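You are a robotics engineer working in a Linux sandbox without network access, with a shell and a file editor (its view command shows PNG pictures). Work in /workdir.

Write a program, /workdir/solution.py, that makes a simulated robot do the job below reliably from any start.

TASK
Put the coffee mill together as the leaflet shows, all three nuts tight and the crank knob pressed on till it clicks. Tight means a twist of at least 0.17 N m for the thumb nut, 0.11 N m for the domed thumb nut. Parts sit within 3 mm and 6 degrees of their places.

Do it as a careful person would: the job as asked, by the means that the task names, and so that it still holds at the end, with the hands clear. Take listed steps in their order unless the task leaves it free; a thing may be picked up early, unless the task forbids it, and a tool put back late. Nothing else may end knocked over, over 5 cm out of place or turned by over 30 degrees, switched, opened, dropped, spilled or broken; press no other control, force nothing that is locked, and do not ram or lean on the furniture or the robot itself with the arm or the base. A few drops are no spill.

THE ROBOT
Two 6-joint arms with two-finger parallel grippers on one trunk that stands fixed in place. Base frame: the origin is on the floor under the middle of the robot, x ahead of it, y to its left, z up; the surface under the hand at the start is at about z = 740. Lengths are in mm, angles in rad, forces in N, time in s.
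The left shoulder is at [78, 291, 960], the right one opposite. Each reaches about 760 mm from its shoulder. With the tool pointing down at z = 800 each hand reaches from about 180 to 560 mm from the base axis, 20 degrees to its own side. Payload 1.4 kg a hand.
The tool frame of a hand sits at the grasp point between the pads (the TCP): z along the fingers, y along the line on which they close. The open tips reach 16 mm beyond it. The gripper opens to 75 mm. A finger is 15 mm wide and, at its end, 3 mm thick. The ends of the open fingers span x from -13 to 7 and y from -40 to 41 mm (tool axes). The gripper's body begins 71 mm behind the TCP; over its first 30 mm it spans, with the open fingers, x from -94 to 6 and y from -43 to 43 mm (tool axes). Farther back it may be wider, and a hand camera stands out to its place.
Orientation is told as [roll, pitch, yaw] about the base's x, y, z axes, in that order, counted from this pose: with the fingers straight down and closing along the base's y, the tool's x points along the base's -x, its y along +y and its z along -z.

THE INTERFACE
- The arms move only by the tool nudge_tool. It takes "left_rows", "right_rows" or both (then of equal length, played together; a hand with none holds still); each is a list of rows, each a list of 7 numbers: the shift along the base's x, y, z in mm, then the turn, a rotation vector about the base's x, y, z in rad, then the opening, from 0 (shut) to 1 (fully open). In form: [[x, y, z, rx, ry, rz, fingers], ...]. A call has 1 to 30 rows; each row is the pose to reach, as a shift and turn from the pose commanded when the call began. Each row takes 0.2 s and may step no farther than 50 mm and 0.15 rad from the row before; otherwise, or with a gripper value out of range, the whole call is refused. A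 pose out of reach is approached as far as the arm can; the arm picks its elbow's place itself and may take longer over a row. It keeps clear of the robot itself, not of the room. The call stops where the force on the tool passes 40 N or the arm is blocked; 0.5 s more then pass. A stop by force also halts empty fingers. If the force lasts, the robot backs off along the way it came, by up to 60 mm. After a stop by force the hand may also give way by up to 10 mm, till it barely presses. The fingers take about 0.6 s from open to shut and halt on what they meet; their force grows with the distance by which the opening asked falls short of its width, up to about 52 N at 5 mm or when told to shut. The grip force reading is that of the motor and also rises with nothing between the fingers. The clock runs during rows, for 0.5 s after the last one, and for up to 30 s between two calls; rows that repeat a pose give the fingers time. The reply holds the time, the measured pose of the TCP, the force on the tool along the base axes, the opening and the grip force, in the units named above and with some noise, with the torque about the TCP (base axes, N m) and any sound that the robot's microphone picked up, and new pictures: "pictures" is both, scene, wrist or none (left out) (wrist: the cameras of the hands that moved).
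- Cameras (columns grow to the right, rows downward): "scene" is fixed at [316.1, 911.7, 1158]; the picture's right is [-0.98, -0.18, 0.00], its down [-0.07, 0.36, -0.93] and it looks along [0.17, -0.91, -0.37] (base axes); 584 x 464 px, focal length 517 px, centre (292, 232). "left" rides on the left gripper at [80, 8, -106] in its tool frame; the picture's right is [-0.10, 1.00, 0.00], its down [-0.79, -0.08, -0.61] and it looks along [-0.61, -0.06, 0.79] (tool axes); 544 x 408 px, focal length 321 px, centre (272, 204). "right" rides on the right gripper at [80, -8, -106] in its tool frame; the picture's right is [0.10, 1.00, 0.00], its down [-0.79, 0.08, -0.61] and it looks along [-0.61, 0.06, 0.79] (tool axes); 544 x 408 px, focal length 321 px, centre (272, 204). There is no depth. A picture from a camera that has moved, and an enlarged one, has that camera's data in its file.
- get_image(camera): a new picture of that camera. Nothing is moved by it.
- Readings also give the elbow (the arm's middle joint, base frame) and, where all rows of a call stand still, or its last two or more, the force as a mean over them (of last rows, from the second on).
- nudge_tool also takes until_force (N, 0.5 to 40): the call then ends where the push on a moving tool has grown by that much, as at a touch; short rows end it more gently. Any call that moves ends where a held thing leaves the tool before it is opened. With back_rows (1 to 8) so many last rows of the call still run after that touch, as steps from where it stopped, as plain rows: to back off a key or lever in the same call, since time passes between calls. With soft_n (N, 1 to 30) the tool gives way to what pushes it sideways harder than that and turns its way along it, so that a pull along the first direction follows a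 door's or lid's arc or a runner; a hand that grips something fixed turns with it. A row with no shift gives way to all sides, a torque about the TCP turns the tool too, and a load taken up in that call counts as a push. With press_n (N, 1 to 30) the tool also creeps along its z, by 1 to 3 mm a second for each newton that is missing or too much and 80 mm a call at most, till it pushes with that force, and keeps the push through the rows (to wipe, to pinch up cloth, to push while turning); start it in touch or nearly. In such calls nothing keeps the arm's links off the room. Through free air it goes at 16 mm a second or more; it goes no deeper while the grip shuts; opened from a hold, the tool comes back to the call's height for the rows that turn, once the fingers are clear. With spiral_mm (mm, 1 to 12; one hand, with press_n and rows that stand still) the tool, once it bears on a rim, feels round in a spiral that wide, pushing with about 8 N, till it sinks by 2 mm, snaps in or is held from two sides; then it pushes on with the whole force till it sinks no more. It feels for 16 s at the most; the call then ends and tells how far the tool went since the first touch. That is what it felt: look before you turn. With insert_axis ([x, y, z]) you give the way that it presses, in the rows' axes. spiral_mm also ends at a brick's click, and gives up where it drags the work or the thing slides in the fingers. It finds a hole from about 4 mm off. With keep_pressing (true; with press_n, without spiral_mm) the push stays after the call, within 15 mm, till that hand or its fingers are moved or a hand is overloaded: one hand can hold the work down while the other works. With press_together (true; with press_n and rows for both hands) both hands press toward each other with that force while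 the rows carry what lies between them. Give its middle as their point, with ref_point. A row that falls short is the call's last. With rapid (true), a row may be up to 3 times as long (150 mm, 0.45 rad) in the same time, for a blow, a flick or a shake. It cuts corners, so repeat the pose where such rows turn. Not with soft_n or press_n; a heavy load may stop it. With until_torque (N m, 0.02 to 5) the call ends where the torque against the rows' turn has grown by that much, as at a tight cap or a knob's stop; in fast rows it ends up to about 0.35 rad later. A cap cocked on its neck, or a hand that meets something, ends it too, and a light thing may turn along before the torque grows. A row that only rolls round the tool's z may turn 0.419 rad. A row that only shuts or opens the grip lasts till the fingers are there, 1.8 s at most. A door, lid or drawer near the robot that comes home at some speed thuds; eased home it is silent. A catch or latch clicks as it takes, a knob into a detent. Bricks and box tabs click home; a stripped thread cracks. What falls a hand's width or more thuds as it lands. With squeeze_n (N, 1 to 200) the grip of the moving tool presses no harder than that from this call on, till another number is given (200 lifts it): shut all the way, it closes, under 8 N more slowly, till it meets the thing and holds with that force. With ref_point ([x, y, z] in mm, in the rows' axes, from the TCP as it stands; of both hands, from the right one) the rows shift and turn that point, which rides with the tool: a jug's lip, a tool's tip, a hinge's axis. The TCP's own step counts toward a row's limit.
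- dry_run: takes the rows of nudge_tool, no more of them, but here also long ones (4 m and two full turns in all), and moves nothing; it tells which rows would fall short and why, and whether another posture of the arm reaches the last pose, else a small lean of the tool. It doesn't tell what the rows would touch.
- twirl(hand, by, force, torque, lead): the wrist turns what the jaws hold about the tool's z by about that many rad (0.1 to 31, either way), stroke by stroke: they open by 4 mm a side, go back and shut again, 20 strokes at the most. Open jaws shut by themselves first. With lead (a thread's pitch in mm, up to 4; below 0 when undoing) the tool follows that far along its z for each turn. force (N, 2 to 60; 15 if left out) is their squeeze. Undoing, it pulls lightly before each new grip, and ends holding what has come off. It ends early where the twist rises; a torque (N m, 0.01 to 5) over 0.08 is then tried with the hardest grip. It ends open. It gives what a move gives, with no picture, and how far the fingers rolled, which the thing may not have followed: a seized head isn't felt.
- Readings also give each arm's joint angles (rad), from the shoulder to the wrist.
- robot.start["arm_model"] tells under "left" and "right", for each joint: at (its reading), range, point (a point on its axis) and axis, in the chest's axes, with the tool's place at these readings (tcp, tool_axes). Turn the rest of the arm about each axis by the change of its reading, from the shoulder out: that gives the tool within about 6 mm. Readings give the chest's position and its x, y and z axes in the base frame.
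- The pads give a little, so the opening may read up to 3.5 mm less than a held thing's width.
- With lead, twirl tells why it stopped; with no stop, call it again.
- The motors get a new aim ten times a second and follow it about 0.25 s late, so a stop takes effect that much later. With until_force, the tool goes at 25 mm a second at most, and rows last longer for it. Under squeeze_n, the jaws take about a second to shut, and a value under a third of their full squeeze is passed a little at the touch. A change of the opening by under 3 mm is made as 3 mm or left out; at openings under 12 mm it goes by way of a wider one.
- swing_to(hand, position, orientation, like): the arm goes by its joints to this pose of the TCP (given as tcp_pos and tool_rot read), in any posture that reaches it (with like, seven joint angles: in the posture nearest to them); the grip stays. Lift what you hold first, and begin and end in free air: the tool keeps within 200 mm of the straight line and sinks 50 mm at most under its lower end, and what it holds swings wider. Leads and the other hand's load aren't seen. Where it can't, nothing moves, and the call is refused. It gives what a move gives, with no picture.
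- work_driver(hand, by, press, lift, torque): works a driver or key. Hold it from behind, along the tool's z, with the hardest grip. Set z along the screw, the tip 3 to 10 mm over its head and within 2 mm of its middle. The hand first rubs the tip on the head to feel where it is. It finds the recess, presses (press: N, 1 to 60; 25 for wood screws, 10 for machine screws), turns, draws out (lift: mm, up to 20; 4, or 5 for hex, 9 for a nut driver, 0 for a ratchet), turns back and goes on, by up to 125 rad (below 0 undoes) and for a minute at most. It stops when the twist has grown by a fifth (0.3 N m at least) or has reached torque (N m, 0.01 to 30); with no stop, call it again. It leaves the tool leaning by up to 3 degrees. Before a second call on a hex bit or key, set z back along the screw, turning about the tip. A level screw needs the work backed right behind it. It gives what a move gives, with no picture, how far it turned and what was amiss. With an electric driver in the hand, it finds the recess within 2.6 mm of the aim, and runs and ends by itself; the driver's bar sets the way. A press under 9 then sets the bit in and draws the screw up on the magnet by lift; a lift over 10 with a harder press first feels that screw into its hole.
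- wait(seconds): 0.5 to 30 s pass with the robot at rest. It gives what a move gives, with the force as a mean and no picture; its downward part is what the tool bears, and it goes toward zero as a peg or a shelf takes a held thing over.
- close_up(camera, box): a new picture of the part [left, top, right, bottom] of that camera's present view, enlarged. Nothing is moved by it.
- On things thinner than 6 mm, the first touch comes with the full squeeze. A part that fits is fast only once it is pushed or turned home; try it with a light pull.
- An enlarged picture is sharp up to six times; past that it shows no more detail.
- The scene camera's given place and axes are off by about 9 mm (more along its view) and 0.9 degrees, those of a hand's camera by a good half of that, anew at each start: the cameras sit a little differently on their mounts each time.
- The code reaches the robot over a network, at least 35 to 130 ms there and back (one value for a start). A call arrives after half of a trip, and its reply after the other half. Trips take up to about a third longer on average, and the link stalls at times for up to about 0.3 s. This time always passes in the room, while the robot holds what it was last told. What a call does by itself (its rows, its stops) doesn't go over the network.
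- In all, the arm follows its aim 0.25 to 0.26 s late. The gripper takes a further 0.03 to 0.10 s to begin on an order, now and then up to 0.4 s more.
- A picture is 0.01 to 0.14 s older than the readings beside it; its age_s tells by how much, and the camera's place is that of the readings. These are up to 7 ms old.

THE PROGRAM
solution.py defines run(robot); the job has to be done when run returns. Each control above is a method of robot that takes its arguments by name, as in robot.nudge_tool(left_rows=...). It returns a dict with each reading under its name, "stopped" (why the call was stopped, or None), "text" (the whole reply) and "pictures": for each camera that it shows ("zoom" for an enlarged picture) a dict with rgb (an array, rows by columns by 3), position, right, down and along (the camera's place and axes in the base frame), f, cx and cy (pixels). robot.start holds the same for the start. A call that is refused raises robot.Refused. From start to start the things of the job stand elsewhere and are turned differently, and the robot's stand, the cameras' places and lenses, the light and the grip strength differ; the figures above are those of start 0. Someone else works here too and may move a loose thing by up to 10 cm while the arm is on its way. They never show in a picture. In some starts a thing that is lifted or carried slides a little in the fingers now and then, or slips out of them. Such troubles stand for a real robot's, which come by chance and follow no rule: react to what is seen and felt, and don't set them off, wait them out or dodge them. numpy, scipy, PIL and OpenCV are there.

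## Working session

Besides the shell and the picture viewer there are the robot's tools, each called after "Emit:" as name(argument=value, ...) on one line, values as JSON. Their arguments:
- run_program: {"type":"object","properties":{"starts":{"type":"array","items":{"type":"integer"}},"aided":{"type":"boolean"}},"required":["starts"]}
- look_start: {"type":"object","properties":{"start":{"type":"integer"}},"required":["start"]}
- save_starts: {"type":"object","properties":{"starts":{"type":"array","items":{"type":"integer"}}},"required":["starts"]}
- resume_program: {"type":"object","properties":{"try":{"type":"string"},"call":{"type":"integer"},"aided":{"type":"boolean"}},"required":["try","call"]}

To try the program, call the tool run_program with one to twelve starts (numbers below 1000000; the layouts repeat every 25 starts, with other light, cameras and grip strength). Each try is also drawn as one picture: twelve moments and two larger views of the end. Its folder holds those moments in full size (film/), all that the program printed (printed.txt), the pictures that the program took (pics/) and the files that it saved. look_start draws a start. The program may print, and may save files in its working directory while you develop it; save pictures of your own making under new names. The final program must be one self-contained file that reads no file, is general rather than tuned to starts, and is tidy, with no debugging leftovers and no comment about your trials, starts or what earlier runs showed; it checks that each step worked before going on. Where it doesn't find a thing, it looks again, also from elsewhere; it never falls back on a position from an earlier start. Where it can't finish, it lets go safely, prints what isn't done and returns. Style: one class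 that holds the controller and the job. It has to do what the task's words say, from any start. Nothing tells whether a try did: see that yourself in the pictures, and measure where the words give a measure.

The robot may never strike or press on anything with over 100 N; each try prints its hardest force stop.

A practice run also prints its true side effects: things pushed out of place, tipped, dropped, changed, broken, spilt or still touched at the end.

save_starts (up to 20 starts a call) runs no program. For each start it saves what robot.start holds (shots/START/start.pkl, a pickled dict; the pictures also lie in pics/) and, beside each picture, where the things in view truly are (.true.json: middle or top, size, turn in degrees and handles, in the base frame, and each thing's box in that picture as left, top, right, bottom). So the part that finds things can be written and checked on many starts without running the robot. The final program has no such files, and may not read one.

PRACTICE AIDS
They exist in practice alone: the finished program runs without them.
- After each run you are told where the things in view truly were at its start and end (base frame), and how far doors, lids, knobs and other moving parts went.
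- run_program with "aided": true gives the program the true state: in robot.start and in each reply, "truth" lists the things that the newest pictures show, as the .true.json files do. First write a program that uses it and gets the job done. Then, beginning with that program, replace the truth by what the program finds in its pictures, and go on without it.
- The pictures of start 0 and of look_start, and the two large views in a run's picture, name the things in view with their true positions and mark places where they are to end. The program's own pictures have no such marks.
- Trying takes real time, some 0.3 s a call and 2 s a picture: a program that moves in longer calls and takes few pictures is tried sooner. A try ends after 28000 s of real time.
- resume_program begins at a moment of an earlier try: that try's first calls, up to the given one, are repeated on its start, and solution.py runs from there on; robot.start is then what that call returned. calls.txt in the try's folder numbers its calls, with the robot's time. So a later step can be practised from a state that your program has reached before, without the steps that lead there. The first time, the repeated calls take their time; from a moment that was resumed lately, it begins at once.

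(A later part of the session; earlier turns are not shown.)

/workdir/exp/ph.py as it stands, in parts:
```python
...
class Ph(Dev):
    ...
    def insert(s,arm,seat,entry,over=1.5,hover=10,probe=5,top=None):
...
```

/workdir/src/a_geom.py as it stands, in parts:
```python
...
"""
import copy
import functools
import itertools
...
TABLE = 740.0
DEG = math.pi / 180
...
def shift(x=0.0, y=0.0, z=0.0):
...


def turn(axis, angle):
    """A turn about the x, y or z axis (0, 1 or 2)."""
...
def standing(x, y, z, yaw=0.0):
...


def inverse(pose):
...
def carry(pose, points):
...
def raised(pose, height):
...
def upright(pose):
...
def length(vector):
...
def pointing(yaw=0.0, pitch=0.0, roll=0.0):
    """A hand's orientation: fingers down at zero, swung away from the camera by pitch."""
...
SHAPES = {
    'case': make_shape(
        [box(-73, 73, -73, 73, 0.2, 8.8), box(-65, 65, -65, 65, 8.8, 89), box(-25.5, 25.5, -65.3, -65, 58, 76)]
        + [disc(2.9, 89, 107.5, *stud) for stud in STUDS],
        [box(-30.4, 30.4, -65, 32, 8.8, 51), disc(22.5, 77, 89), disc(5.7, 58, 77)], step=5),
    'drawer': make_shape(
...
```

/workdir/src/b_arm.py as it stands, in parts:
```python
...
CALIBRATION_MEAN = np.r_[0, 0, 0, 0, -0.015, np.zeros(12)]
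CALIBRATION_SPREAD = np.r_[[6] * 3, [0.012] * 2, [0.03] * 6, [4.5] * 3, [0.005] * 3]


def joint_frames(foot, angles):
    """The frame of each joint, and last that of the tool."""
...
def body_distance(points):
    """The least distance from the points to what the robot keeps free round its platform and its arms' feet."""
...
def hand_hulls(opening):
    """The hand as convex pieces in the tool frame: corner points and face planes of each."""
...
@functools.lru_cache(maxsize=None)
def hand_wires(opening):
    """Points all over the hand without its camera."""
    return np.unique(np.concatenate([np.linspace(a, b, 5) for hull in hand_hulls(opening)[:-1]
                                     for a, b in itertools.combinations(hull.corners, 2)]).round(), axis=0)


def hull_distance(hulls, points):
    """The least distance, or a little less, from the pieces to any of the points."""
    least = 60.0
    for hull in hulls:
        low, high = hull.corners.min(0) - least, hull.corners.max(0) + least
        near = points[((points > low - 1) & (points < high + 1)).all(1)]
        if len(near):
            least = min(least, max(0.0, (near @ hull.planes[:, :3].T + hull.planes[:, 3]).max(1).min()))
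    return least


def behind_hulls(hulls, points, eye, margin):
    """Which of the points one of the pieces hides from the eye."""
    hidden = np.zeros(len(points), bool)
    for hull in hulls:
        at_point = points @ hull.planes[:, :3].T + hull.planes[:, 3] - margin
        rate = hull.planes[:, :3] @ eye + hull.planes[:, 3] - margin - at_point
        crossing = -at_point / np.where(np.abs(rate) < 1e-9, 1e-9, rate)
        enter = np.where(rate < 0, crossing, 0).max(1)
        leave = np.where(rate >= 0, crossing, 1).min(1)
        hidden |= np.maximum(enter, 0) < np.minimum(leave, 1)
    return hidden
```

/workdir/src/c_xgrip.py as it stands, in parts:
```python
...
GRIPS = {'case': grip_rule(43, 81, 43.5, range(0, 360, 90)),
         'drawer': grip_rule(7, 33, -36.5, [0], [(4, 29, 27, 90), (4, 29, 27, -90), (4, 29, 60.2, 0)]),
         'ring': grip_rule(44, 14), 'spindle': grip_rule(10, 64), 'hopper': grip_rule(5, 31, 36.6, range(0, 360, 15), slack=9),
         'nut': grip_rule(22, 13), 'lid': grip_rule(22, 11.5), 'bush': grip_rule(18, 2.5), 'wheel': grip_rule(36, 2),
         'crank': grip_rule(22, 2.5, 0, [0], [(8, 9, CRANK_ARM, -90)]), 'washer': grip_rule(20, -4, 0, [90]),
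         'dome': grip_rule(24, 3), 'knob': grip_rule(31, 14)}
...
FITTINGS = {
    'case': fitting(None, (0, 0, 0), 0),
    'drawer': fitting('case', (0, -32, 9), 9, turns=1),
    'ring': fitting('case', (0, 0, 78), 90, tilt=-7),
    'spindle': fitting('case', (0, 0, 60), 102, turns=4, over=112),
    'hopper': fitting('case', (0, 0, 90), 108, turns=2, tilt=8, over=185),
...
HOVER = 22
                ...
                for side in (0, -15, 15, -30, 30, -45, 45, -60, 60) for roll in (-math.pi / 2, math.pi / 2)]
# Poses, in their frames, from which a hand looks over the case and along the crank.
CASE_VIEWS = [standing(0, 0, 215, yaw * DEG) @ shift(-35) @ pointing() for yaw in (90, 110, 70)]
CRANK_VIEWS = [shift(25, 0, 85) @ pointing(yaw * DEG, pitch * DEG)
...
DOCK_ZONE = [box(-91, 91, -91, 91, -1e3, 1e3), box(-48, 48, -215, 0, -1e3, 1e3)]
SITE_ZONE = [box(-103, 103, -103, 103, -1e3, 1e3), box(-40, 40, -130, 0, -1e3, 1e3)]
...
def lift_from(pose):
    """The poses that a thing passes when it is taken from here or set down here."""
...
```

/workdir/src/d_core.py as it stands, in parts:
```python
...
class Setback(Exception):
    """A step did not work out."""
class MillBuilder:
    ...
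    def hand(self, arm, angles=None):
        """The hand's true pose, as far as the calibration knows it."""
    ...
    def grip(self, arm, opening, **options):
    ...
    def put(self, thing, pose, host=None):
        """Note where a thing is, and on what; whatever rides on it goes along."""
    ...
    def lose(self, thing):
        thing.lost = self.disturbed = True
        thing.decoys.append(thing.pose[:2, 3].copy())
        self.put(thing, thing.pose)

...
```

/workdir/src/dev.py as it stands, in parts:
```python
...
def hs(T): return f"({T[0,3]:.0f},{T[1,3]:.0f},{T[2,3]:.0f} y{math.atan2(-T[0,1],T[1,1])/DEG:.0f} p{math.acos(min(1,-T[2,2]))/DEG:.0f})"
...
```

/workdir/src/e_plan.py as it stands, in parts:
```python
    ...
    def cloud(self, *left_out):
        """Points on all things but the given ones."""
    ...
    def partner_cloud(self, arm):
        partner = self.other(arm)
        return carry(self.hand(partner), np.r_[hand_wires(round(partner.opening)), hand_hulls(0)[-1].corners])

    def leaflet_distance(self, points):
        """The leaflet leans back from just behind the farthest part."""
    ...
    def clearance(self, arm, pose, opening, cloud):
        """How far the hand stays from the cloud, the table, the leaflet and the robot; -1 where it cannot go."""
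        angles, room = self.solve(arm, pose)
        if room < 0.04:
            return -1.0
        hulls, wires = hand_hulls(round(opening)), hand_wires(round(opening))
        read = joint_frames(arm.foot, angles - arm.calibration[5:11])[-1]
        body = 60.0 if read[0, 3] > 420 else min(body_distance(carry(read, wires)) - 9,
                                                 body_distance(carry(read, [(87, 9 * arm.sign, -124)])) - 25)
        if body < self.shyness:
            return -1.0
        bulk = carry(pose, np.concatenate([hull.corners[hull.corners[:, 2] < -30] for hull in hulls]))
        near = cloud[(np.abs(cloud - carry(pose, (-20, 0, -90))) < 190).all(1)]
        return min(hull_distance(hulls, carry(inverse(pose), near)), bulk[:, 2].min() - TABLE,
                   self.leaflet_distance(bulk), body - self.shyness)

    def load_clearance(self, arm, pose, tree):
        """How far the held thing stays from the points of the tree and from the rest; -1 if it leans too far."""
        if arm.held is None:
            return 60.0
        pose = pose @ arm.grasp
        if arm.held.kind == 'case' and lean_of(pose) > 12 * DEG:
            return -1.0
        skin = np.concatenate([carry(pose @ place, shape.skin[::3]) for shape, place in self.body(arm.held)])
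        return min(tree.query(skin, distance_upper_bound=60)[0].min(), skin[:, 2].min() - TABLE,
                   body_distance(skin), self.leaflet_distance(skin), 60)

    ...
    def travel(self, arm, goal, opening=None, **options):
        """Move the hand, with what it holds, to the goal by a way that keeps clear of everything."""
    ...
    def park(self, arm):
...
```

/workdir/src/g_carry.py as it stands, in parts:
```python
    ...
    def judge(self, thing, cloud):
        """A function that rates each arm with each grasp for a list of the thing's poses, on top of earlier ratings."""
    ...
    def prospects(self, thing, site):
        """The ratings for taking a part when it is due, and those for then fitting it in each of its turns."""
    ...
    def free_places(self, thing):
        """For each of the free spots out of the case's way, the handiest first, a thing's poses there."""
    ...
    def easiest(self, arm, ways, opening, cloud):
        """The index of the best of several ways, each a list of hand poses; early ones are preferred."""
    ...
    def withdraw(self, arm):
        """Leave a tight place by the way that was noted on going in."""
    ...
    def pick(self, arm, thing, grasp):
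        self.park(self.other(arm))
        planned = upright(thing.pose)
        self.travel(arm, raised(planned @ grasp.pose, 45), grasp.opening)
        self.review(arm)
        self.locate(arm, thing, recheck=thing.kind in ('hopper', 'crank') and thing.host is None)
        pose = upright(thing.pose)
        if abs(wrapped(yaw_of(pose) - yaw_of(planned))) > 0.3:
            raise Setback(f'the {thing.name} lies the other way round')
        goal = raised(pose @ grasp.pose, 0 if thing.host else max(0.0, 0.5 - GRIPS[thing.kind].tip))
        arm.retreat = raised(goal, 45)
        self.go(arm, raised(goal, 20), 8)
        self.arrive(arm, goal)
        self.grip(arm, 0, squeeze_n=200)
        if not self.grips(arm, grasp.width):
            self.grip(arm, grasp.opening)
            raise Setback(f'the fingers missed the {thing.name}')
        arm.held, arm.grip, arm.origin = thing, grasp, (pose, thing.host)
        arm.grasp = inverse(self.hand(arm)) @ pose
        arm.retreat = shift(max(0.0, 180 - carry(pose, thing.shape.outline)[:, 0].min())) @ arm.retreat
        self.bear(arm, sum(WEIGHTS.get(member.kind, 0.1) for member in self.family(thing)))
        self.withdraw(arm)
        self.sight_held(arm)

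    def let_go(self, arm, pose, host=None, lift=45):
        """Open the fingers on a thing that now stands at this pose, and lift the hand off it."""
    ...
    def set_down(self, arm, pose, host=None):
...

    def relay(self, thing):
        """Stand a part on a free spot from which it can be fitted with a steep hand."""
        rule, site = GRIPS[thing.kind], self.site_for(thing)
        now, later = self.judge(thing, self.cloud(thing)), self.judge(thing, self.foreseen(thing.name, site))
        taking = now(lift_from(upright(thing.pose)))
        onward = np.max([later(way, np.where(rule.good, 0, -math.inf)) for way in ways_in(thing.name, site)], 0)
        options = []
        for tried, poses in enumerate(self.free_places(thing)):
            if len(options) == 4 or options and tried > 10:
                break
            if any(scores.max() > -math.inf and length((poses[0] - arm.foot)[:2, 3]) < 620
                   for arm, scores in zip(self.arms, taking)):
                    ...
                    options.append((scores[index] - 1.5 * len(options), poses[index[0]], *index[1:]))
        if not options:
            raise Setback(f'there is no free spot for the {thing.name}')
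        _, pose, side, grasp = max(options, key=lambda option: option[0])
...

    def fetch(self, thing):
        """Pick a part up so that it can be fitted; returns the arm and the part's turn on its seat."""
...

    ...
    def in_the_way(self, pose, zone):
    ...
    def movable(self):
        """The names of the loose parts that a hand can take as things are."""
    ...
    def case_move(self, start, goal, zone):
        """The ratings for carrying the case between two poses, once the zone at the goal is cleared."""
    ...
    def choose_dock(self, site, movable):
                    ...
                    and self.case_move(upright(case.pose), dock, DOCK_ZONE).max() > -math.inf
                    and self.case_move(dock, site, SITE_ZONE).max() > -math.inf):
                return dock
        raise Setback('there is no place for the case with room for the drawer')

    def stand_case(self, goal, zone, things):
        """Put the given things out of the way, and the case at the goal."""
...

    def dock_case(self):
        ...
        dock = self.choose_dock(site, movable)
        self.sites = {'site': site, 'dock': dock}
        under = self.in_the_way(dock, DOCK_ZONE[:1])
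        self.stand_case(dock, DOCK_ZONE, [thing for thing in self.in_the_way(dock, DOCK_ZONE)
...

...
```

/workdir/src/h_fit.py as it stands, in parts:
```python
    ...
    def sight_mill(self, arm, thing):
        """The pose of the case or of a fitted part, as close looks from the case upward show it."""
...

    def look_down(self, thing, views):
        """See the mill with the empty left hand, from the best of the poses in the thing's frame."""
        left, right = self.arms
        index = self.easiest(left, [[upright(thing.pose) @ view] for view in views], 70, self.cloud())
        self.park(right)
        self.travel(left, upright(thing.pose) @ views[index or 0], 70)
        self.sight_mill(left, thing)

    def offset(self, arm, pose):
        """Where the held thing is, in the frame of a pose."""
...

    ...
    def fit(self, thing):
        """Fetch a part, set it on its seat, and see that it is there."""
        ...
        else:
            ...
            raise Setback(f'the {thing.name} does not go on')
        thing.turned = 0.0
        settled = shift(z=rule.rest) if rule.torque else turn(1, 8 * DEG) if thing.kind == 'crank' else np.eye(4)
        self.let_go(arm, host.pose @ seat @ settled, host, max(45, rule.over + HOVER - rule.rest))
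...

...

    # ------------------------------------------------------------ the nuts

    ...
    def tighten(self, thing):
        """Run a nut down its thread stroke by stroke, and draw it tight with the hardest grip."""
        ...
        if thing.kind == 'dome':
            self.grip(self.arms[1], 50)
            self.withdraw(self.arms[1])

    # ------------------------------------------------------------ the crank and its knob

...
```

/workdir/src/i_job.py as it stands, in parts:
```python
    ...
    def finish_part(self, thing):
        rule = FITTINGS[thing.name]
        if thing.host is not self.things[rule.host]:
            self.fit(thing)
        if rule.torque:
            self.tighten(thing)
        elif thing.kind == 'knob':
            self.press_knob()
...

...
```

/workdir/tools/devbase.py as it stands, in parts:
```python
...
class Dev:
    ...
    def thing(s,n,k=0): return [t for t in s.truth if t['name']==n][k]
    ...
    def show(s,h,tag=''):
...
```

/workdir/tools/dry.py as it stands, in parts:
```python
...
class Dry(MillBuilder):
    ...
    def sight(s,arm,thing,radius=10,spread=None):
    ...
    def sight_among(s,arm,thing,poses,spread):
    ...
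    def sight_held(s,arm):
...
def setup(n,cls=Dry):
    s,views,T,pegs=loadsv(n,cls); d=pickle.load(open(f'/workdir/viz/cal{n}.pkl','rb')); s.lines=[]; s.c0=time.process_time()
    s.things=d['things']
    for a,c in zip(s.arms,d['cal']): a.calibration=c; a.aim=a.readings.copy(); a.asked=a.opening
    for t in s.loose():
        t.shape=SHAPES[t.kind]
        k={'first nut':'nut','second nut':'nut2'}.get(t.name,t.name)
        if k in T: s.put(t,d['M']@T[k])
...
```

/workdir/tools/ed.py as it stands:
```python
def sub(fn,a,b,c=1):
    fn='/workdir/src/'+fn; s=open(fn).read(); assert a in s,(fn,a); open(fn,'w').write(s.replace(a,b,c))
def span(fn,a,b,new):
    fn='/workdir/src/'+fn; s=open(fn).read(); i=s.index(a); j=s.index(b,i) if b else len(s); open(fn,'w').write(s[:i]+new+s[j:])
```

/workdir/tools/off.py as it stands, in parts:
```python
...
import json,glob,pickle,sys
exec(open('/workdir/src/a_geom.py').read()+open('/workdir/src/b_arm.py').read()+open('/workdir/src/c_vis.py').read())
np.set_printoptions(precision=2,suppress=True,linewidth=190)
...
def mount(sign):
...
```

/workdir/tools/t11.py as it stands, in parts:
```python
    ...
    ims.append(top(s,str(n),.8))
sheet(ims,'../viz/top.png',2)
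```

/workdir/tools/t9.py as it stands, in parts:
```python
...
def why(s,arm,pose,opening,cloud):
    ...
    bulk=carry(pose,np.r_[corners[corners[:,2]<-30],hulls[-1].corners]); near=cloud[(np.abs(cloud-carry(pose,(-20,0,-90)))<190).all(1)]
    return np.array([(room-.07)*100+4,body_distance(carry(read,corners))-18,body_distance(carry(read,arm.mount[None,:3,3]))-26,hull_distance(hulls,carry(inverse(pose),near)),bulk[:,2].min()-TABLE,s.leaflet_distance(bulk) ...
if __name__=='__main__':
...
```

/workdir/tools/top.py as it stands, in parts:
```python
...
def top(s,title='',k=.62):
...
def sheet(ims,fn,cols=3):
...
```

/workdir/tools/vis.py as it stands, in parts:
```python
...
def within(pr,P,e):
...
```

```bash
cd /workdir; python - <<'E'
import sys; sys.path.insert(0,'tools')
from ed import *
span('b_arm.py','''def hand_wires(opening):''','''def hull_distance(''','''def hand_wires(opening, with_camera):
    """Points all over the hand."""
    return np.unique(np.concatenate([np.linspace(a, b, 5) for hull in hand_hulls(opening)[:None if with_camera else -1]
                                     for a, b in itertools.combinations(hull.corners, 2)]).round(), axis=0)


''')
sub('e_plan.py',"np.r_[hand_wires(round(partner.opening)), hand_hulls(0)[-1].corners])","hand_wires(round(partner.opening), True))")
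sub('e_plan.py',"hand_wires(round(opening))","hand_wires(round(opening), False)")
sub('d_core.py','''        thing.lost = self.disturbed = True
''','''        thing.lost = self.disturbed = True
        thing.fitted = False
''')
# confirm
span('h_fit.py','''    def look_down(self, thing, views):''','''    def offset(''','''    def look_down(self, thing, views):
        """See the mill with the empty left hand, from the best of the poses in the thing's frame."""
        left, right = self.arms
        index = self.easiest(left, [[upright(thing.pose) @ view] for view in views], 70, self.cloud())
        self.park(right)
        self.travel(left, upright(thing.pose) @ views[index or 0], 70)
        self.sight_mill(left, thing)

''')
span('h_fit.py','''        thing.turned = 0.0
        settled''','''    # ------------------------------------------------------------ the nuts''','''        thing.turned, thing.fitted = 0.0, True
        settled = shift(z=rule.rest) if rule.torque else turn(1, 8 * DEG) if thing.kind == 'crank' else np.eye(4)
        self.let_go(arm, host.pose @ seat @ settled, host, max(45, rule.over + HOVER - rule.rest))
        self.confirm(arm, thing)

    def rise(self, arm, thing):
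        """How far above its supposed place a part shows on the mill; None if it does not show."""
        place = self.sight_mill(arm, thing.host) @ thing.seat
        pose = self.sight(arm, thing, 4)
        if pose is None or length((pose - place)[:3, 3]) > 4.5:
            pose = self.sight_among(arm, thing, [raised(place, z) for z in np.arange(0, FITTINGS[thing.name].mouth + 4, 3)],
                                    (1.5, 1.5, 2, 0.05, 0.05, 0.05))
        return None if pose is None else (pose - place)[2, 3]

    def confirm(self, arm, thing):
        """See that a part sits on the mill; one that has stuck on the way down will be fitted anew."""
        rise = self.rise(arm, thing)
        if rise is None or rise > 4.5:
            self.look_down(thing, PART_VIEWS)
            rise = self.rise(self.arms[0], thing)
        if rise is None:
            self.lose(thing)
            raise Setback(f'the {thing.name} does not show on the mill')
        if rise > 4.5:
            thing.done, thing.fitted = False, thing.turned > 0
            self.put(thing, raised(thing.pose, 0 if thing.fitted else rise), thing.host)
            raise Setback(f'the {thing.name} sits too high')

''')
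sub('h_fit.py','''            self.grip(self.arms[1], 50)
            self.withdraw(self.arms[1])
''','''            self.grip(self.arms[1], 50)
            self.withdraw(self.arms[1])
        self.confirm(arm, thing)
''')
sub('c_xgrip.py','''# Poses, in their frames, from which a hand looks over the case and along the crank.
''','''# Poses, in their frames, from which a hand looks over the case, at a fitted part and along the crank.
PART_VIEWS = [standing(0, 0, height, yaw * DEG) @ shift(-25) @ pointing(0, 13 * DEG)
              for height in (85, 130, 170) for yaw in range(0, 360, 40)]
''')
sub('i_job.py','''        if thing.host is not self.things[rule.host]:
            self.fit(thing)
        if rule.torque:
            self.tighten(thing)
''','''        if not thing.fitted:
            self.fit(thing)
        if rule.torque:
            self.tighten(thing)
''')
sub('g_carry.py','''        self.sight_held(arm)
        arm.retreat = self.hand(arm)
''','''        with contextlib.suppress(Setback):
            self.sight_held(arm)
        arm.retreat = self.hand(arm)
''')
sub('a_geom.py','import copy\n','import contextlib\nimport copy\n')
s=open('tools/t9.py').read()
s=s.replace("body_distance(carry(read,corners))-18,body_distance(carry(read,arm.mount[None,:3,3]))-26","body_distance(carry(read,hand_wires(round(opening),False)))-9,body_distance(carry(read,[(87,9*arm.sign,-124)]))-25")
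open('tools/t9.py','w').write(s)
s=open('tools/dry.py').read()
s=s.replace("        t.shape=SHAPES[t.kind]\n","        t.shape=SHAPES[t.kind]\n").replace("    s.things=d['things']\n","    s.things=d['things']\n    for t in s.things.values(): t.fitted=False\n")
open('tools/dry.py','w').write(s)
E
cd tools; (OMP_NUM_THREADS=1 timeout 500 python dry.py 120 &  OMP_NUM_THREADS=1 timeout 500 python dry.py 121; wait); grep -v "let_go\|set_down\|slide_on" ../viz/dry120.txt | cut -c1-170 | tail -22;  grep -v "let_go\|set_down\|slide_on" ../viz/dry121.txt | cut -c1-170| tail -40
```

```text
120 89s cpu77 relays 9 casemoves 1 setbacks 4 poor 0 crash 1 drawer: there is no free spot for the drawer
121 925s cpu294 relays 3 casemoves 1 setbacks 4 poor 0 crash 1 washer: neither hand can take the washer to its seat
[60s c0]===== drawer
[60s c14]choose_site -> (356.0,86.0,740.0 y-86.0 t0.0,0.0)
[60s c17]choose_dock -> (375.0,81.8,740.0 y-60.0 t0.0,0.0)
[60s c18]pick right case (375,38,838 y3 p13)
[89s c19]relay drawer
[89s c19]SETBACK drawer there is no free spot for the drawer < finish_drawer put_drawer_in fetch relay
[89s c31]choose_site -> (356.0,86.0,740.0 y-86.0 t0.0,0.0)
[89s c32]choose_dock -> (375.0,81.8,740.0 y-60.0 t0.0,0.0)
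[89s c33]relay drawer
[89s c33]SETBACK drawer there is no free spot for the drawer < finish_drawer put_drawer_in fetch relay
[89s c43]choose_site -> (356.0,86.0,740.0 y-86.0 t0.0,0.0)
[89s c44]choose_dock -> (375.0,81.8,740.0 y-60.0 t0.0,0.0)
[89s c44]relay drawer
[89s c45]SETBACK drawer there is no free spot for the drawer < finish_drawer put_drawer_in fetch relay
[89s c58]choose_site -> (356.0,86.0,740.0 y-86.0 t0.0,0.0)
[89s c61]choose_dock -> (375.0,81.8,740.0 y-60.0 t0.0,0.0)
[89s c62]relay drawer
[89s c62]SETBACK drawer there is no free spot for the drawer < finish_drawer put_drawer_in fetch relay
[89s c74]choose_site -> (356.0,74.0,740.0 y-86.0 t0.0,0.0)
[89s c76]choose_dock -> (375.0,81.8,740.0 y-60.0 t0.0,0.0)
[89s c76]relay drawer
[89s c77]CRASH too many
[0s c0]case (484.8,164.2,740.0 y-89.3 t0.0,0.0)
[60s c0]===== drawer
[60s c63]choose_site -> (380.0,158.0,740.0 y-118.0 t0.0,0.0)
[60s c66]choose_dock -> (484.8,164.2,740.0 y-89.3 t0.0,0.0)
[60s c67]pick left drawer (362,186,788 y85 p0)
[131s c70]===== case
[131s c136]choose_site -> (380.0,158.0,740.0 y-118.0 t0.0,0.0)
[131s c144]relay dome
[131s c242] pick left dome (396,50,760 y-76 p13)
[155s c242]pick left case (482,208,838 y1 p13)
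[187s c244]===== ring
[187s c244]relay ring
[187s c249] pick left ring (610,111,771 y-43 p35)
[214s c253]pick left ring (452,277,771 y-30 p13)
[247s c253]===== spindle
[247s c254]pick right spindle (590,-66,829 y21 p35)
[288s c254]===== hopper
[298s c256]pick left hopper (559,323,788 y16 p25)
[340s c258]===== first nut
[340s c261]pick left first nut (292,3,770 y-58 p13)
[372s c263]free_arc -> [-149.4   62.6]
[525s c264]===== second nut
[525s c265]pick left second nut (595,169,770 y-38 p25)
[561s c267]free_arc -> [-30.5 104.1]
[747s c268]===== lid
[747s c269]pick left lid (392,364,768 y9 p13)
[787s c271]===== bush
[787s c275]pick left bush (322,55,758 y-78 p0)
[823s c277]===== wheel
[823s c281]pick left wheel (385,-7,759 y-39 p13)
[855s c282]===== crank
[855s c283]relay crank
[855s c290] pick left crank (285,351,764 y11 p0)
[879s c291]pick left crank (276,237,758 y75 p0)
[925s c294]===== washer
[925s c294]SETBACK washer neither hand can take the washer to its seat < finish_part fit fetch
[925s c294]SETBACK washer neither hand can take the washer to its seat < finish_part fit fetch
[925s c294]SETBACK washer neither hand can take the washer to its seat < finish_part fit fetch
[925s c294]SETBACK washer neither hand can take the washer to its seat < finish_part fit fetch
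[925s c294]CRASH too many
```

```bash
cd /workdir; cat tools/top.py | head -40; cd tools; OMP_NUM_THREADS=1 python t9.py 120:drawer 121:washer 2>&1 | tail
```

```text
from dry import *
def top(s,title='',k=.62):
    W,H=int(960*k),int(640*k); im=np.full((H,W,3),255,np.uint8)
    P=lambda p:np.c_[(540-np.asarray(p)[:,1])*k,(720-np.asarray(p)[:,0])*k].astype(np.int32)
    for a in s.arms:
        for r in (55,400,500,600): cv2.circle(im,tuple(int(v) for v in P([a.foot[:2,3]])[0]),int(r*k),(215,215,215),1)
    g=level_grid(WHOLE_TABLE,TABLE,4).reshape(-1,3); b=s.on_bench(g)
    for p in P(g[np.abs(b)<1.5]): cv2.circle(im,tuple(int(v) for v in p),0,(0,160,0))
    for name,zone,c in(('dock',DOCK_ZONE,(255,0,0)),('site',SITE_ZONE,(0,0,255))):
        if name in s.sites:
            for z in zone: cv2.polylines(im,[P(carry(s.sites[name],[(z.low[0],z.low[1],0),(z.high[0],z.low[1],0),(z.high[0],z.high[1],0),(z.low[0],z.high[1],0)]))],True,c)
    for t in s.things.values():
        cv2.polylines(im,[P(carry(t.pose,t.shape.outline))],True,(0,0,0))
        if t.kind in('case','drawer'): cv2.polylines(im,[P(carry(t.pose,[(0,0,0),(0,-80,0)]))],False,(0,120,255),2)
        if t.host is None: cv2.putText(im,t.kind[:4],tuple(int(v) for v in P([t.pose[:2,3]])[0]+(-12,3)),0,.33,(160,0,0))
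    cv2.putText(im,title,(5,15),0,.5,(0,0,0)); return im
def sheet(ims,fn,cols=3):
    ims=ims+[ims[0]*0+255]*(-len(ims)%cols); cv2.imwrite(fn,np.vstack([np.hstack(ims[i:i+cols]) for i in range(0,len(ims),cols)]))
if __name__=='__main__': sheet([top(setup(int(n)),n,.5) for n in sys.argv[1:]],'/workdir/viz/top.png',4)
120:drawer (219.0,77.5,740.0 y-167.3 t0.0,0.0) dist [274, 410] back 534
    l 15 (244,89,786 y-77 p41) [ 24.  24.  50.  24.  52. 270.]
    l 13 (245,87,786 y-77 p35) [ 34.  26.  50.  24.  67. 271.]
121:washer (544.9,-82.8,773.0 y-69.3 t0.0,0.0) dist [618, 531] back 651
    r 0 (543,-84,786 y21 p13) [  6. 334. 265.   8.  84.  69.]
    r 3 (542,-84,786 y21 p25) [ 57. 311. 248.   0.  81.  91.]
```

```bash
cd /workdir; sed -i "s/'washer': grip_rule(20, -4, 0, \[90\])/'washer': grip_rule(20, -4, 0, range(60, 121, 15))/" src/c_xgrip.py; cd tools; cat > t19.py <<'E'
from top import *
from t9 import why
s=setup(120); mv=s.movable(); print(mv)
s.sites={'site':standing(356,86,740,-86*DEG),'dock':standing(375,81.8,740,-60*DEG)}
im=top(s,'120',.62)
s.put(s.things['case'],s.sites['dock']); t=s.things['drawer']; r=GRIPS['drawer']
taking=s.judge(t,s.cloud(t))(lift_from(upright(t.pose)))
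for side,i in zip(*np.nonzero(taking>-np.inf)): print(side,r.grasps[i].handicap,hs(t.pose@r.grasps[i].pose),round(taking[side,i]))
L=list(s.free_places(t)); print([(p[0][:2,3].round(),len(p)) for p in L])
s2=setup(121); s2.sites={'site':standing(380,158,740,-118*DEG)}
sheet([im,top(s2,'121',.62)],'../viz/top.png',2)
E
OMP_NUM_THREADS=1 python t19.py
```

```text
{'dome', 'drawer', 'bush', 'crank', 'ring', 'lid', 'wheel', 'case', 'second nut', 'hopper', 'knob', 'first nut'}
0 15 (247,78,785 y-77 p20) 10
0 7.5 (246,82,784 y-77 p0) 14
0 7.5 (233,19,784 y13 p0) 8
0 6 (245,85,786 y-77 p13) 15
0 9 (245,86,786 y-77 p25) 13
0 13 (245,87,786 y-77 p35) 11
0 15 (244,89,786 y-77 p41) 9
0 17 (243,92,785 y-77 p47) 7
1 7.5 (245,84,784 y103 p0) 14
1 7.5 (233,19,784 y13 p0) 8
1 6 (246,81,786 y103 p13) 14
1 9 (246,81,786 y103 p25) 13
1 13 (246,80,786 y103 p35) 11
1 15 (247,78,786 y103 p41) 10
1 17 (247,75,785 y103 p47) 7
[(array([238.,  48.]), 1), (array([226.,  12.]), 1), (array([310., 324.]), 1)]
```

View /workdir/viz/top.png

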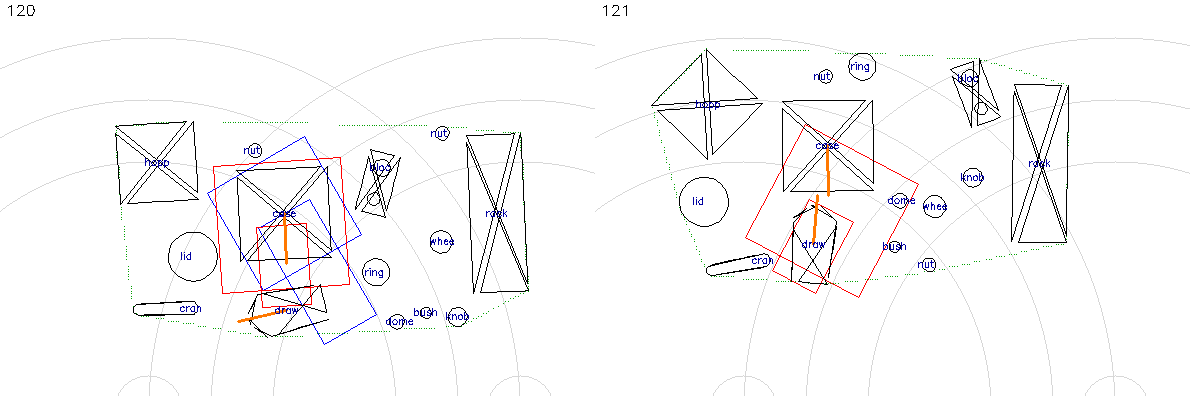

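```bash
cd /workdir; python - <<'E'
import sys; sys.path.insert(0,'tools')
from ed import *
sub('g_carry.py','''    def relay(self, thing):
        """Stand a part on a free spot from which it can be fitted with a steep hand."""
''','''    def plan_relay(self, thing):
        """The arm, the grasp and a free spot from which a part can then be fitted with a steep hand; or None."""
''')
span('g_carry.py','''        if not options:
            raise Setback(f'there is no free spot''','''    def fetch(''','''        if options:
            _, pose, side, grasp = max(options, key=lambda option: option[0])
            return self.arms[side], rule.grasps[grasp], pose

    def relay(self, thing):
        plan = self.plan_relay(thing)
        if plan is None:
            raise Setback(f'there is no free spot for the {thing.name}')
        arm, grasp, pose = plan
        self.pick(arm, thing, grasp)
        self.set_down(arm, pose)

''')
sub('g_carry.py','''                    and self.case_move(dock, site, SITE_ZONE).max() > -math.inf):
                return dock
''','''                    and self.case_move(dock, site, SITE_ZONE).max() > -math.inf and self.drawer_reaches(dock, site)):
                return dock
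''')
sub('g_carry.py','''    def stand_case(''','''    def drawer_reaches(self, dock, site):
        """Whether the drawer can be brought to a case at the dock, if need be by way of a free spot."""
        case, drawer = self.things['case'], self.things['drawer']
        self.sites = {'site': site, 'dock': dock}
        if drawer in self.in_the_way(dock, DOCK_ZONE[:1]):
            return self.plan_relay(drawer) is not None
        now, case.pose = case.pose, dock
        reaches = (self.prospects(drawer, dock)[1][..., GRIPS['drawer'].good].max() > -math.inf
                   or self.plan_relay(drawer) is not None)
        case.pose = now
        return reaches

    def stand_case(''')
sub('g_carry.py','''        self.sites = {'site': site, 'dock': dock}
        under =''','''        under =''')
E
cd tools; (OMP_NUM_THREADS=1 timeout 550 python dry.py 120 &  OMP_NUM_THREADS=1 timeout 550 python dry.py 121; wait); grep -v "let_go\|set_down\|slide_on" ../viz/dry120.txt | cut -c1-170 | head -22;  grep -v "let_go\|set_down\|slide_on" ../viz/dry121.txt | cut -c1-170| tail -12
```

```text
120 1418s cpu196 relays 4 casemoves 2 setbacks 0 poor 2 crash 0 The coffee mill is put together.
121 1266s cpu231 relays 3 casemoves 1 setbacks 0 poor 0 crash 0 The coffee mill is put together.
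[0s c0]case (375.0,81.8,740.0 y-87.3 t0.0,0.0)
[60s c0]===== drawer
[60s c18]choose_site -> (356.0,86.0,740.0 y-86.0 t0.0,0.0)
[60s c24]choose_dock -> (376.0,86.0,740.0 y-60.0 t0.0,0.0)
[60s c24]pick right case (375,38,838 y3 p13)
[89s c26]relay drawer
[89s c26] pick left drawer (246,82,784 y-77 p0)
[127s c28]pick right drawer (213,-27,788 y-45 p0)
[199s c31]===== case
[199s c49]choose_site -> (356.0,86.0,740.0 y-86.0 t0.0,0.0)
[199s c58]pick right case (396,47,838 y30 p13)
[236s c60]===== ring
[236s c62]pick left ring (280,-65,771 y-53 p13)
[277s c63]===== spindle
[277s c65]pick right spindle (447,-77,829 y31 p25)
[316s c65]===== hopper
[326s c67]pick left hopper (452,323,788 y4 p25)
[368s c68]===== first nut
[368s c69]pick right first nut (502,-173,770 y-18 p25)
[415s c72]free_arc -> [-154.2   80.7]
[561s c73]===== second nut
[561s c76]pick left second nut (477,131,770 y-84 p13)
[823s c202]pick left wheel (385,-7,759 y-39 p13)
[855s c203]===== crank
[855s c204]relay crank
[855s c211] pick left crank (285,351,764 y11 p0)
[879s c212]pick left crank (276,237,758 y75 p0)
[925s c215]===== washer
[925s c216]pick right washer (541,-83,786 y6 p35)
[970s c217]===== dome
[970s c220]pick left dome (320,-59,760 y-30 p13)
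[1028s c224]free_arc -> [-141.4   93.6]
[1180s c225]===== knob
[1180s c227]pick left knob (432,-67,771 y-45 p25)
```

```bash
cd /workdir/tools; OMP_NUM_THREADS=1 timeout 570 python -m cProfile -o /tmp/p.prof dry.py 120; python - <<'E'
import pstats; p=pstats.Stats('/tmp/p.prof'); p.sort_stats('cumtime').print_stats('all.py',28)
E
```

```text
120 1418s cpu189 relays 4 casemoves 2 setbacks 0 poor 2 crash 0 The coffee mill is put together.
Fri Dec 25 04:27:18 2026    /tmp/p.prof

         28065021 function calls (28040471 primitive calls) in 190.642 seconds

   Ordered by: cumulative time
   List reduced from 2458 to 190 due to restriction <'all.py'>
   List reduced from 190 to 28 due to restriction <28>

   ncalls  tottime  percall  cumtime  percall filename:lineno(function)
        1    0.000    0.000  189.208  189.208 /workdir/viz/all.py:2202(build)
       14    0.000    0.000  189.083   13.506 /workdir/viz/all.py:2165(attempt)
    35128   14.842    0.000  142.022    0.004 /workdir/viz/all.py:1125(clearance)
     1458    0.263    0.000  138.696    0.095 /workdir/viz/all.py:1484(rate)
    96750    0.841    0.000  138.414    0.001 /workdir/viz/all.py:1472(worst)
    58962    0.386    0.000  138.316    0.002 /workdir/viz/all.py:1461(ease)
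       12    0.000    0.000  130.767   10.897 /workdir/viz/all.py:2192(finish_part)
       12    0.001    0.000  119.356    9.946 /workdir/viz/all.py:1984(fit)
       13    0.002    0.000  106.063    8.159 /workdir/viz/all.py:1634(fetch)
    28339   47.480    0.002  100.830    0.004 /workdir/viz/all.py:375(hull_distance)
        4    0.002    0.001   70.025   17.506 /workdir/viz/all.py:1626(relay)
        6    0.007    0.001   67.773   11.295 /workdir/viz/all.py:1605(plan_relay)
       27    0.002    0.000   41.723    1.545 /workdir/viz/all.py:1504(prospects)
        1    0.000    0.000   29.296   29.296 /workdir/viz/all.py:2185(finish_case)
        1    0.000    0.000   29.020   29.020 /workdir/viz/all.py:2179(finish_drawer)
        1    0.001    0.001   28.536   28.536 /workdir/viz/all.py:1774(settle_case)
        1    0.000    0.000   27.699   27.699 /workdir/viz/all.py:1787(put_drawer_in)
        1    0.000    0.000   23.850   23.850 /workdir/viz/all.py:1766(dock_case)
       70    0.349    0.005   20.228    0.289 /workdir/viz/all.py:1177(travel)
        2    0.001    0.001   20.139   10.069 /workdir/viz/all.py:1654(movable)
      153    0.043    0.000   17.358    0.113 /workdir/viz/all.py:472(outline)
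      153    0.117    0.001   16.309    0.107 /workdir/viz/all.py:449(in_sight)
     2448    1.762    0.001   15.378    0.006 /workdir/viz/all.py:435(behind_shape)
        2    0.003    0.002   14.368    7.184 /workdir/viz/all.py:1701(choose_site)
   119785    0.205    0.000   14.318    0.000 /workdir/viz/all.py:966(solve)
    61/35    0.001    0.000   14.243    0.407 /workdir/viz/all.py:1874(sight_mill)
   106707    6.051    0.000   13.934    0.000 /workdir/viz/all.py:135(inside)
    16888    0.050    0.000   13.928    0.001 /workdir/viz/all.py:1186(free)
```

```bash
cd /workdir; grep -n "hull_distance\|60\b" src/[b-i]*.py | head -30; python - <<'E'
import sys; sys.path.insert(0,'tools')
from ed import *
span('b_arm.py','''def hull_distance(''','''def behind_hulls''','''def within(points, corners, margin):
    """The points that lie in the box round the corners, widened by a margin."""
    for axis, low, high in zip((2, 1, 0), corners.min(0)[::-1] - margin, corners.max(0)[::-1] + margin):
        points = points[(points[:, axis] > low) & (points[:, axis] < high)]
    return points


def hull_distance(hulls, points):
    """The least distance, or a little less, from the pieces to any of the points; AMPLE at the most."""
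    least = AMPLE
    for hull in hulls:
        near = within(points, hull.corners, least + 1)
        if len(near):
            least = min(least, max(0.0, (hull.planes[:, :3] @ near.T + hull.planes[:, 3:]).max(0).min()))
    return least


''')
sub('b_arm.py','''CALIBRATION_SPREAD = np.r_[[6] * 3, [0.012] * 2, [0.03] * 6, [4.5] * 3, [0.005] * 3]
''','''CALIBRATION_SPREAD = np.r_[[6] * 3, [0.012] * 2, [0.03] * 6, [4.5] * 3, [0.005] * 3]
# A clearance beyond which more is of no use.
AMPLE = 24.0
''')
span('e_plan.py','''        body = 60.0 if''','''    def load_clearance''','''        body = math.inf if read[0, 3] > 420 else min(body_distance(carry(read, wires)) - 9,
                                                     body_distance(carry(read, [(87, 9 * arm.sign, -124)])) - 25)
        if body < self.shyness:
            return -1.0
        corners = np.concatenate([hull.corners for hull in hulls])
        outer = carry(pose, corners)
        bulk = outer[corners[:, 2] < -30]
        return min(hull_distance(hulls, carry(inverse(pose), within(cloud, outer, AMPLE))), bulk[:, 2].min() - TABLE,
                   self.leaflet_distance(bulk), body - self.shyness)

''')
sub('e_plan.py','''            return 60.0
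        pose = pose @ arm.grasp''','''            return AMPLE
        pose = pose @ arm.grasp''')
sub('e_plan.py','''distance_upper_bound=60)[0].min(), skin[:, 2].min() - TABLE,
                   body_distance(skin), self.leaflet_distance(skin), 60)''','''distance_upper_bound=AMPLE)[0].min(), skin[:, 2].min() - TABLE,
                   body_distance(skin), self.leaflet_distance(skin), AMPLE)''')
E
cd tools; OMP_NUM_THREADS=1 timeout 570 python -m cProfile -o /tmp/p.prof dry.py 120; python - <<'E'
import pstats; p=pstats.Stats('/tmp/p.prof'); p.sort_stats('tottime').print_stats(12)
E
```

```text
src/b_arm.py:4:LINKS = [shift(20, 0, 0), shift(0, 0, 264), shift(245, 0, 60), shift(0, 0, -74), np.eye(4),
src/b_arm.py:36:    upper, fore, span = 264, math.hypot(245, 60), math.hypot(out, up)
src/b_arm.py:40:    elbow = bend - math.atan2(245, 60)
src/b_arm.py:81:    foot = np.linalg.norm(np.maximum([np.hypot(x - 60, y - 300) - 58, z - 973], 0), axis=0)
src/b_arm.py:117:def hull_distance(hulls, points):
src/b_arm.py:119:    least = 60.0
src/c_wfind.py:6:WHOLE_TABLE = np.array([(130.0, -420.0), (790.0, 560.0)])
src/c_wfind.py:28:VIEWPOINTS = {'left': [(30, 320, -90, 0, 40), (30, 260, -60, 30, 20), (0, 410, -95, 0, 0), (-15, 320, 90, 0, 0),
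src/c_wfind.py:29:                       (-30, 320, -30, 0, 0), (-60, 260, 60, 30, 0)],
src/c_wfind.py:30:              'right': [(0, 320, 60, 15, 40), (30, 320, -90, 0, 20), (60, 320, -60, 30, 0), (45, 320, 80, 0, 0),
src/c_xgrip.py:28:GRIPS = {'case': grip_rule(43, 81, 43.5, range(0, 360, 90)),
src/c_xgrip.py:29:         'drawer': grip_rule(7, 33, -36.5, [0], [(4, 29, 27, 90), (4, 29, 27, -90), (4, 29, 60.2, 0)]),
src/c_xgrip.py:30:         'ring': grip_rule(44, 14), 'spindle': grip_rule(10, 64), 'hopper': grip_rule(5, 31, 36.6, range(0, 360, 15), slack=9),
src/c_xgrip.py:32:         'crank': grip_rule(22, 2.5, 0, [0], [(8, 9, CRANK_ARM, -90)]), 'washer': grip_rule(20, -4, 0, range(60, 121, 15)),
src/c_xgrip.py:52:    'spindle': fitting('case', (0, 0, 60), 102, turns=4, over=112),
src/c_xgrip.py:78:                for side in (0, -15, 15, -30, 30, -45, 45, -60, 60) for roll in (-math.pi / 2, math.pi / 2)]
src/c_xgrip.py:81:              for height in (85, 130, 170) for yaw in range(0, 360, 40)]
src/c_xgrip.py:84:               for yaw in (0, 20, 40, 60, 80, 100) for pitch in (10, 25)]
src/e_plan.py:23:        body = 60.0 if read[0, 3] > 420 else min(body_distance(carry(read, wires)) - 9,
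src/e_plan.py:29:        return min(hull_distance(hulls, carry(inverse(pose), near)), bulk[:, 2].min() - TABLE,
src/e_plan.py:35:            return 60.0
src/e_plan.py:40:        return min(tree.query(skin, distance_upper_bound=60)[0].min(), skin[:, 2].min() - TABLE,
src/e_plan.py:41:                   body_distance(skin), self.leaflet_distance(skin), 60)
src/g_carry.py:223:        return judge([raised(start, 60), raised(start, 5), raised(goal, 60), raised(goal, 5)])
src/g_carry.py:250:            return max((left - 335) / 42, (right - 520) / 60, abs(wrapped(yaw_of(pose) + 110 * DEG)) / 0.55, 0)
src/g_carry.py:273:            for near in (case.pose, site) for x in range(-60, 61, 20) for y in range(-60, 61, 20)
src/g_carry.py:274:            for yaw in range(0, 360, 15)]
120 1419s cpu96 relays 4 casemoves 2 setbacks 0 poor 2 crash 0 The coffee mill is put together.
Fri Dec 25 04:29:18 2026    /tmp/p.prof

         27017017 function calls (26993123 primitive calls) in 97.453 seconds

   Ordered by: internal time
   List reduced from 2459 to 12 due to restriction <12>

   ncalls  tottime  percall  cumtime  percall filename:lineno(function)
   340080   26.198    0.000   28.520    0.000 /workdir/viz/all.py:377(within)
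   323392    7.687    0.000    7.871    0.000 /workdir/viz/all.py:60(carry)
  1632702    7.195    0.000    7.195    0.000 {method 'reduce' of 'numpy.ufunc' objects}
   106707    6.932    0.000   15.585    0.000 /workdir/viz/all.py:135(inside)
   119733    2.827    0.000    8.649    0.000 /workdir/viz/all.py:288(joint_angles)
       36    2.569    0.071    3.171    0.088 /workdir/viz/all.py:1523(free_places)
    61607    2.199    0.000    4.021    0.000 /workdir/viz/all.py:337(body_distance)
   151190    2.014    0.000    2.014    0.000 {Rodrigues}
   337887    1.926    0.000    4.622    0.000 /workdir/viz/all.py:56(inverse)
     2448    1.871    0.001   16.817    0.007 /workdir/viz/all.py:443(behind_shape)
```

```bash
cd /workdir; sed -i 's/points = points\[(points\[:, axis\] > low) & (points\[:, axis\] < high)\]/points = points.compress((points[:, axis] > low) \& (points[:, axis] < high), axis=0)/' src/b_arm.py; grep -n "compress" src/b_arm.py; for f in $(grep -l "search" runs/04[23]_start*/log.txt); do echo $f; grep -B4 -A4 " search" $f | sed -E 's/^\[([0-9]+) [0-9]+s\] */\1 /; s/\[ +/[/g; s/  +/ /g; s/ d \[[^]]*\]//' | grep "pick\|see\|review\|find\|search\|SETB" | cut -c1-150 | head -12; done 2>/dev/null | head -70
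```

```text
122:        points = points.compress((points[:, axis] > low) & (points[:, axis] < high), axis=0)
runs/042_start112/log.txt
638 see l dome* 0.54/225 (526.1,188.9,778.6 y-0.1 t0.7,-0.8) T@0(528,192,759 y25 t99)
644 see l dome 0.08/301 (528.0,182.4,740.6 y0.0 t0.0,-0.0) T@0(532,189,735 y27 t90)
644 search ['dome']
654 find dome 99/91/89 LOST (614.0,248.0,740.0 y0.0 t0.0,0.0) T@0(532,189,735 y27 t90)
667 find dome 92/87/77 LOST (658.0,54.0,740.0 y0.0 t0.0,0.0) T@0(532,189,735 y27 t90)
667 SETBACK dome there is no free spot for the dome < finish_part fit fetch relay
runs/042_start114/log.txt
50 see l case 0.30/867 (431.8,69.4,740.5 y-90.3 t0.3,1.1) T@0(447,63,740 y-93 t0)
50 SETBACK drawer the case is not where it was < finish_drawer shut_drawer locate
50 search ['case']
60 find case 130/122/114 (444.0,70.0,740.0 y-93.4 t0.0,0.0) T@0(447,63,740 y-93 t0)
62 see l case 0.60/1003 (441.0,71.7,742.5 y-92.6 t0.2,0.4) T@0(447,63,740 y-93 t0)
67 see l case 0.21/859 (431.6,66.6,745.8 y-93.2 t0.1,0.9) T@0(496,67,740 y-82 t3)
67 SETBACK drawer the case is not where it was < finish_drawer shut_drawer locate
67 search ['case']
77 find case 52/51/48 LOST (478.0,92.0,740.0 y79.9 t0.0,0.0) T@0(496,67,740 y-82 t3)
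90 find case 85/82/76 (500.0,76.0,740.0 y100.0 t0.0,0.0) T@0(496,67,740 y-82 t3)
90 SETBACK drawer neither hand can push the drawer < finish_drawer shut_drawer
runs/042_start115/log.txt
75 pick left first nut (282,131,768 y-90 p0)
77 review first nut 0.00/74 (281.8,132.1,740.0 y0.0 t0.0,0.0) T@0(572,265,740 y134 t0)(297,197,740 y154 t0)
77 SETBACK case something has been moved < finish_case settle_case stand_case relay pick review
77 search ['first nut']
87 find first nut 162 (291.9,200.0,740.0 y0.0 t0.0,0.0) T@0(572,265,740 y134 t0)(297,197,740 y154 t0)
87 pick right first nut (288,196,770 y45 p41)
114 SETBACK case stopped in row 7 (left hand): the held thing left the tool; the commanded pose is now the measured one < finish_case settle_case stan
115 search ['case']
125 find case 139/133/119 (398.0,216.0,740.0 y-93.4 t0.0,0.0) T@0(403,212,740 y-94 t0)
125 pick left case (355,220,836 y87 p0)
128 see l case 0.82/620 (395.7,215.3,741.2 y-93.4 t0.3,0.1) T@0(403,212,740 y-94 t0)
311 SETBACK hopper stopped in row 7 (left hand): the held thing left the tool; the commanded pose is now the measured one < finish_part fit fetch pick
runs/043_start107/log.txt
24 pick left dome (384,139,760 y-90 p13)
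28 review hopper 0.11/47 (491.4,239.0,740.0 y-87.7 t0.0,0.0) T@0(547,245,740 y92 t0)
28 SETBACK drawer something has been moved < finish_drawer put_drawer_in dock_case stand_case relay pick review
28 search ['hopper']
38 find hopper 172/172/168 (542.0,250.0,740.0 y93.9 t0.0,0.0) T@0(547,245,740 y92 t0)
```

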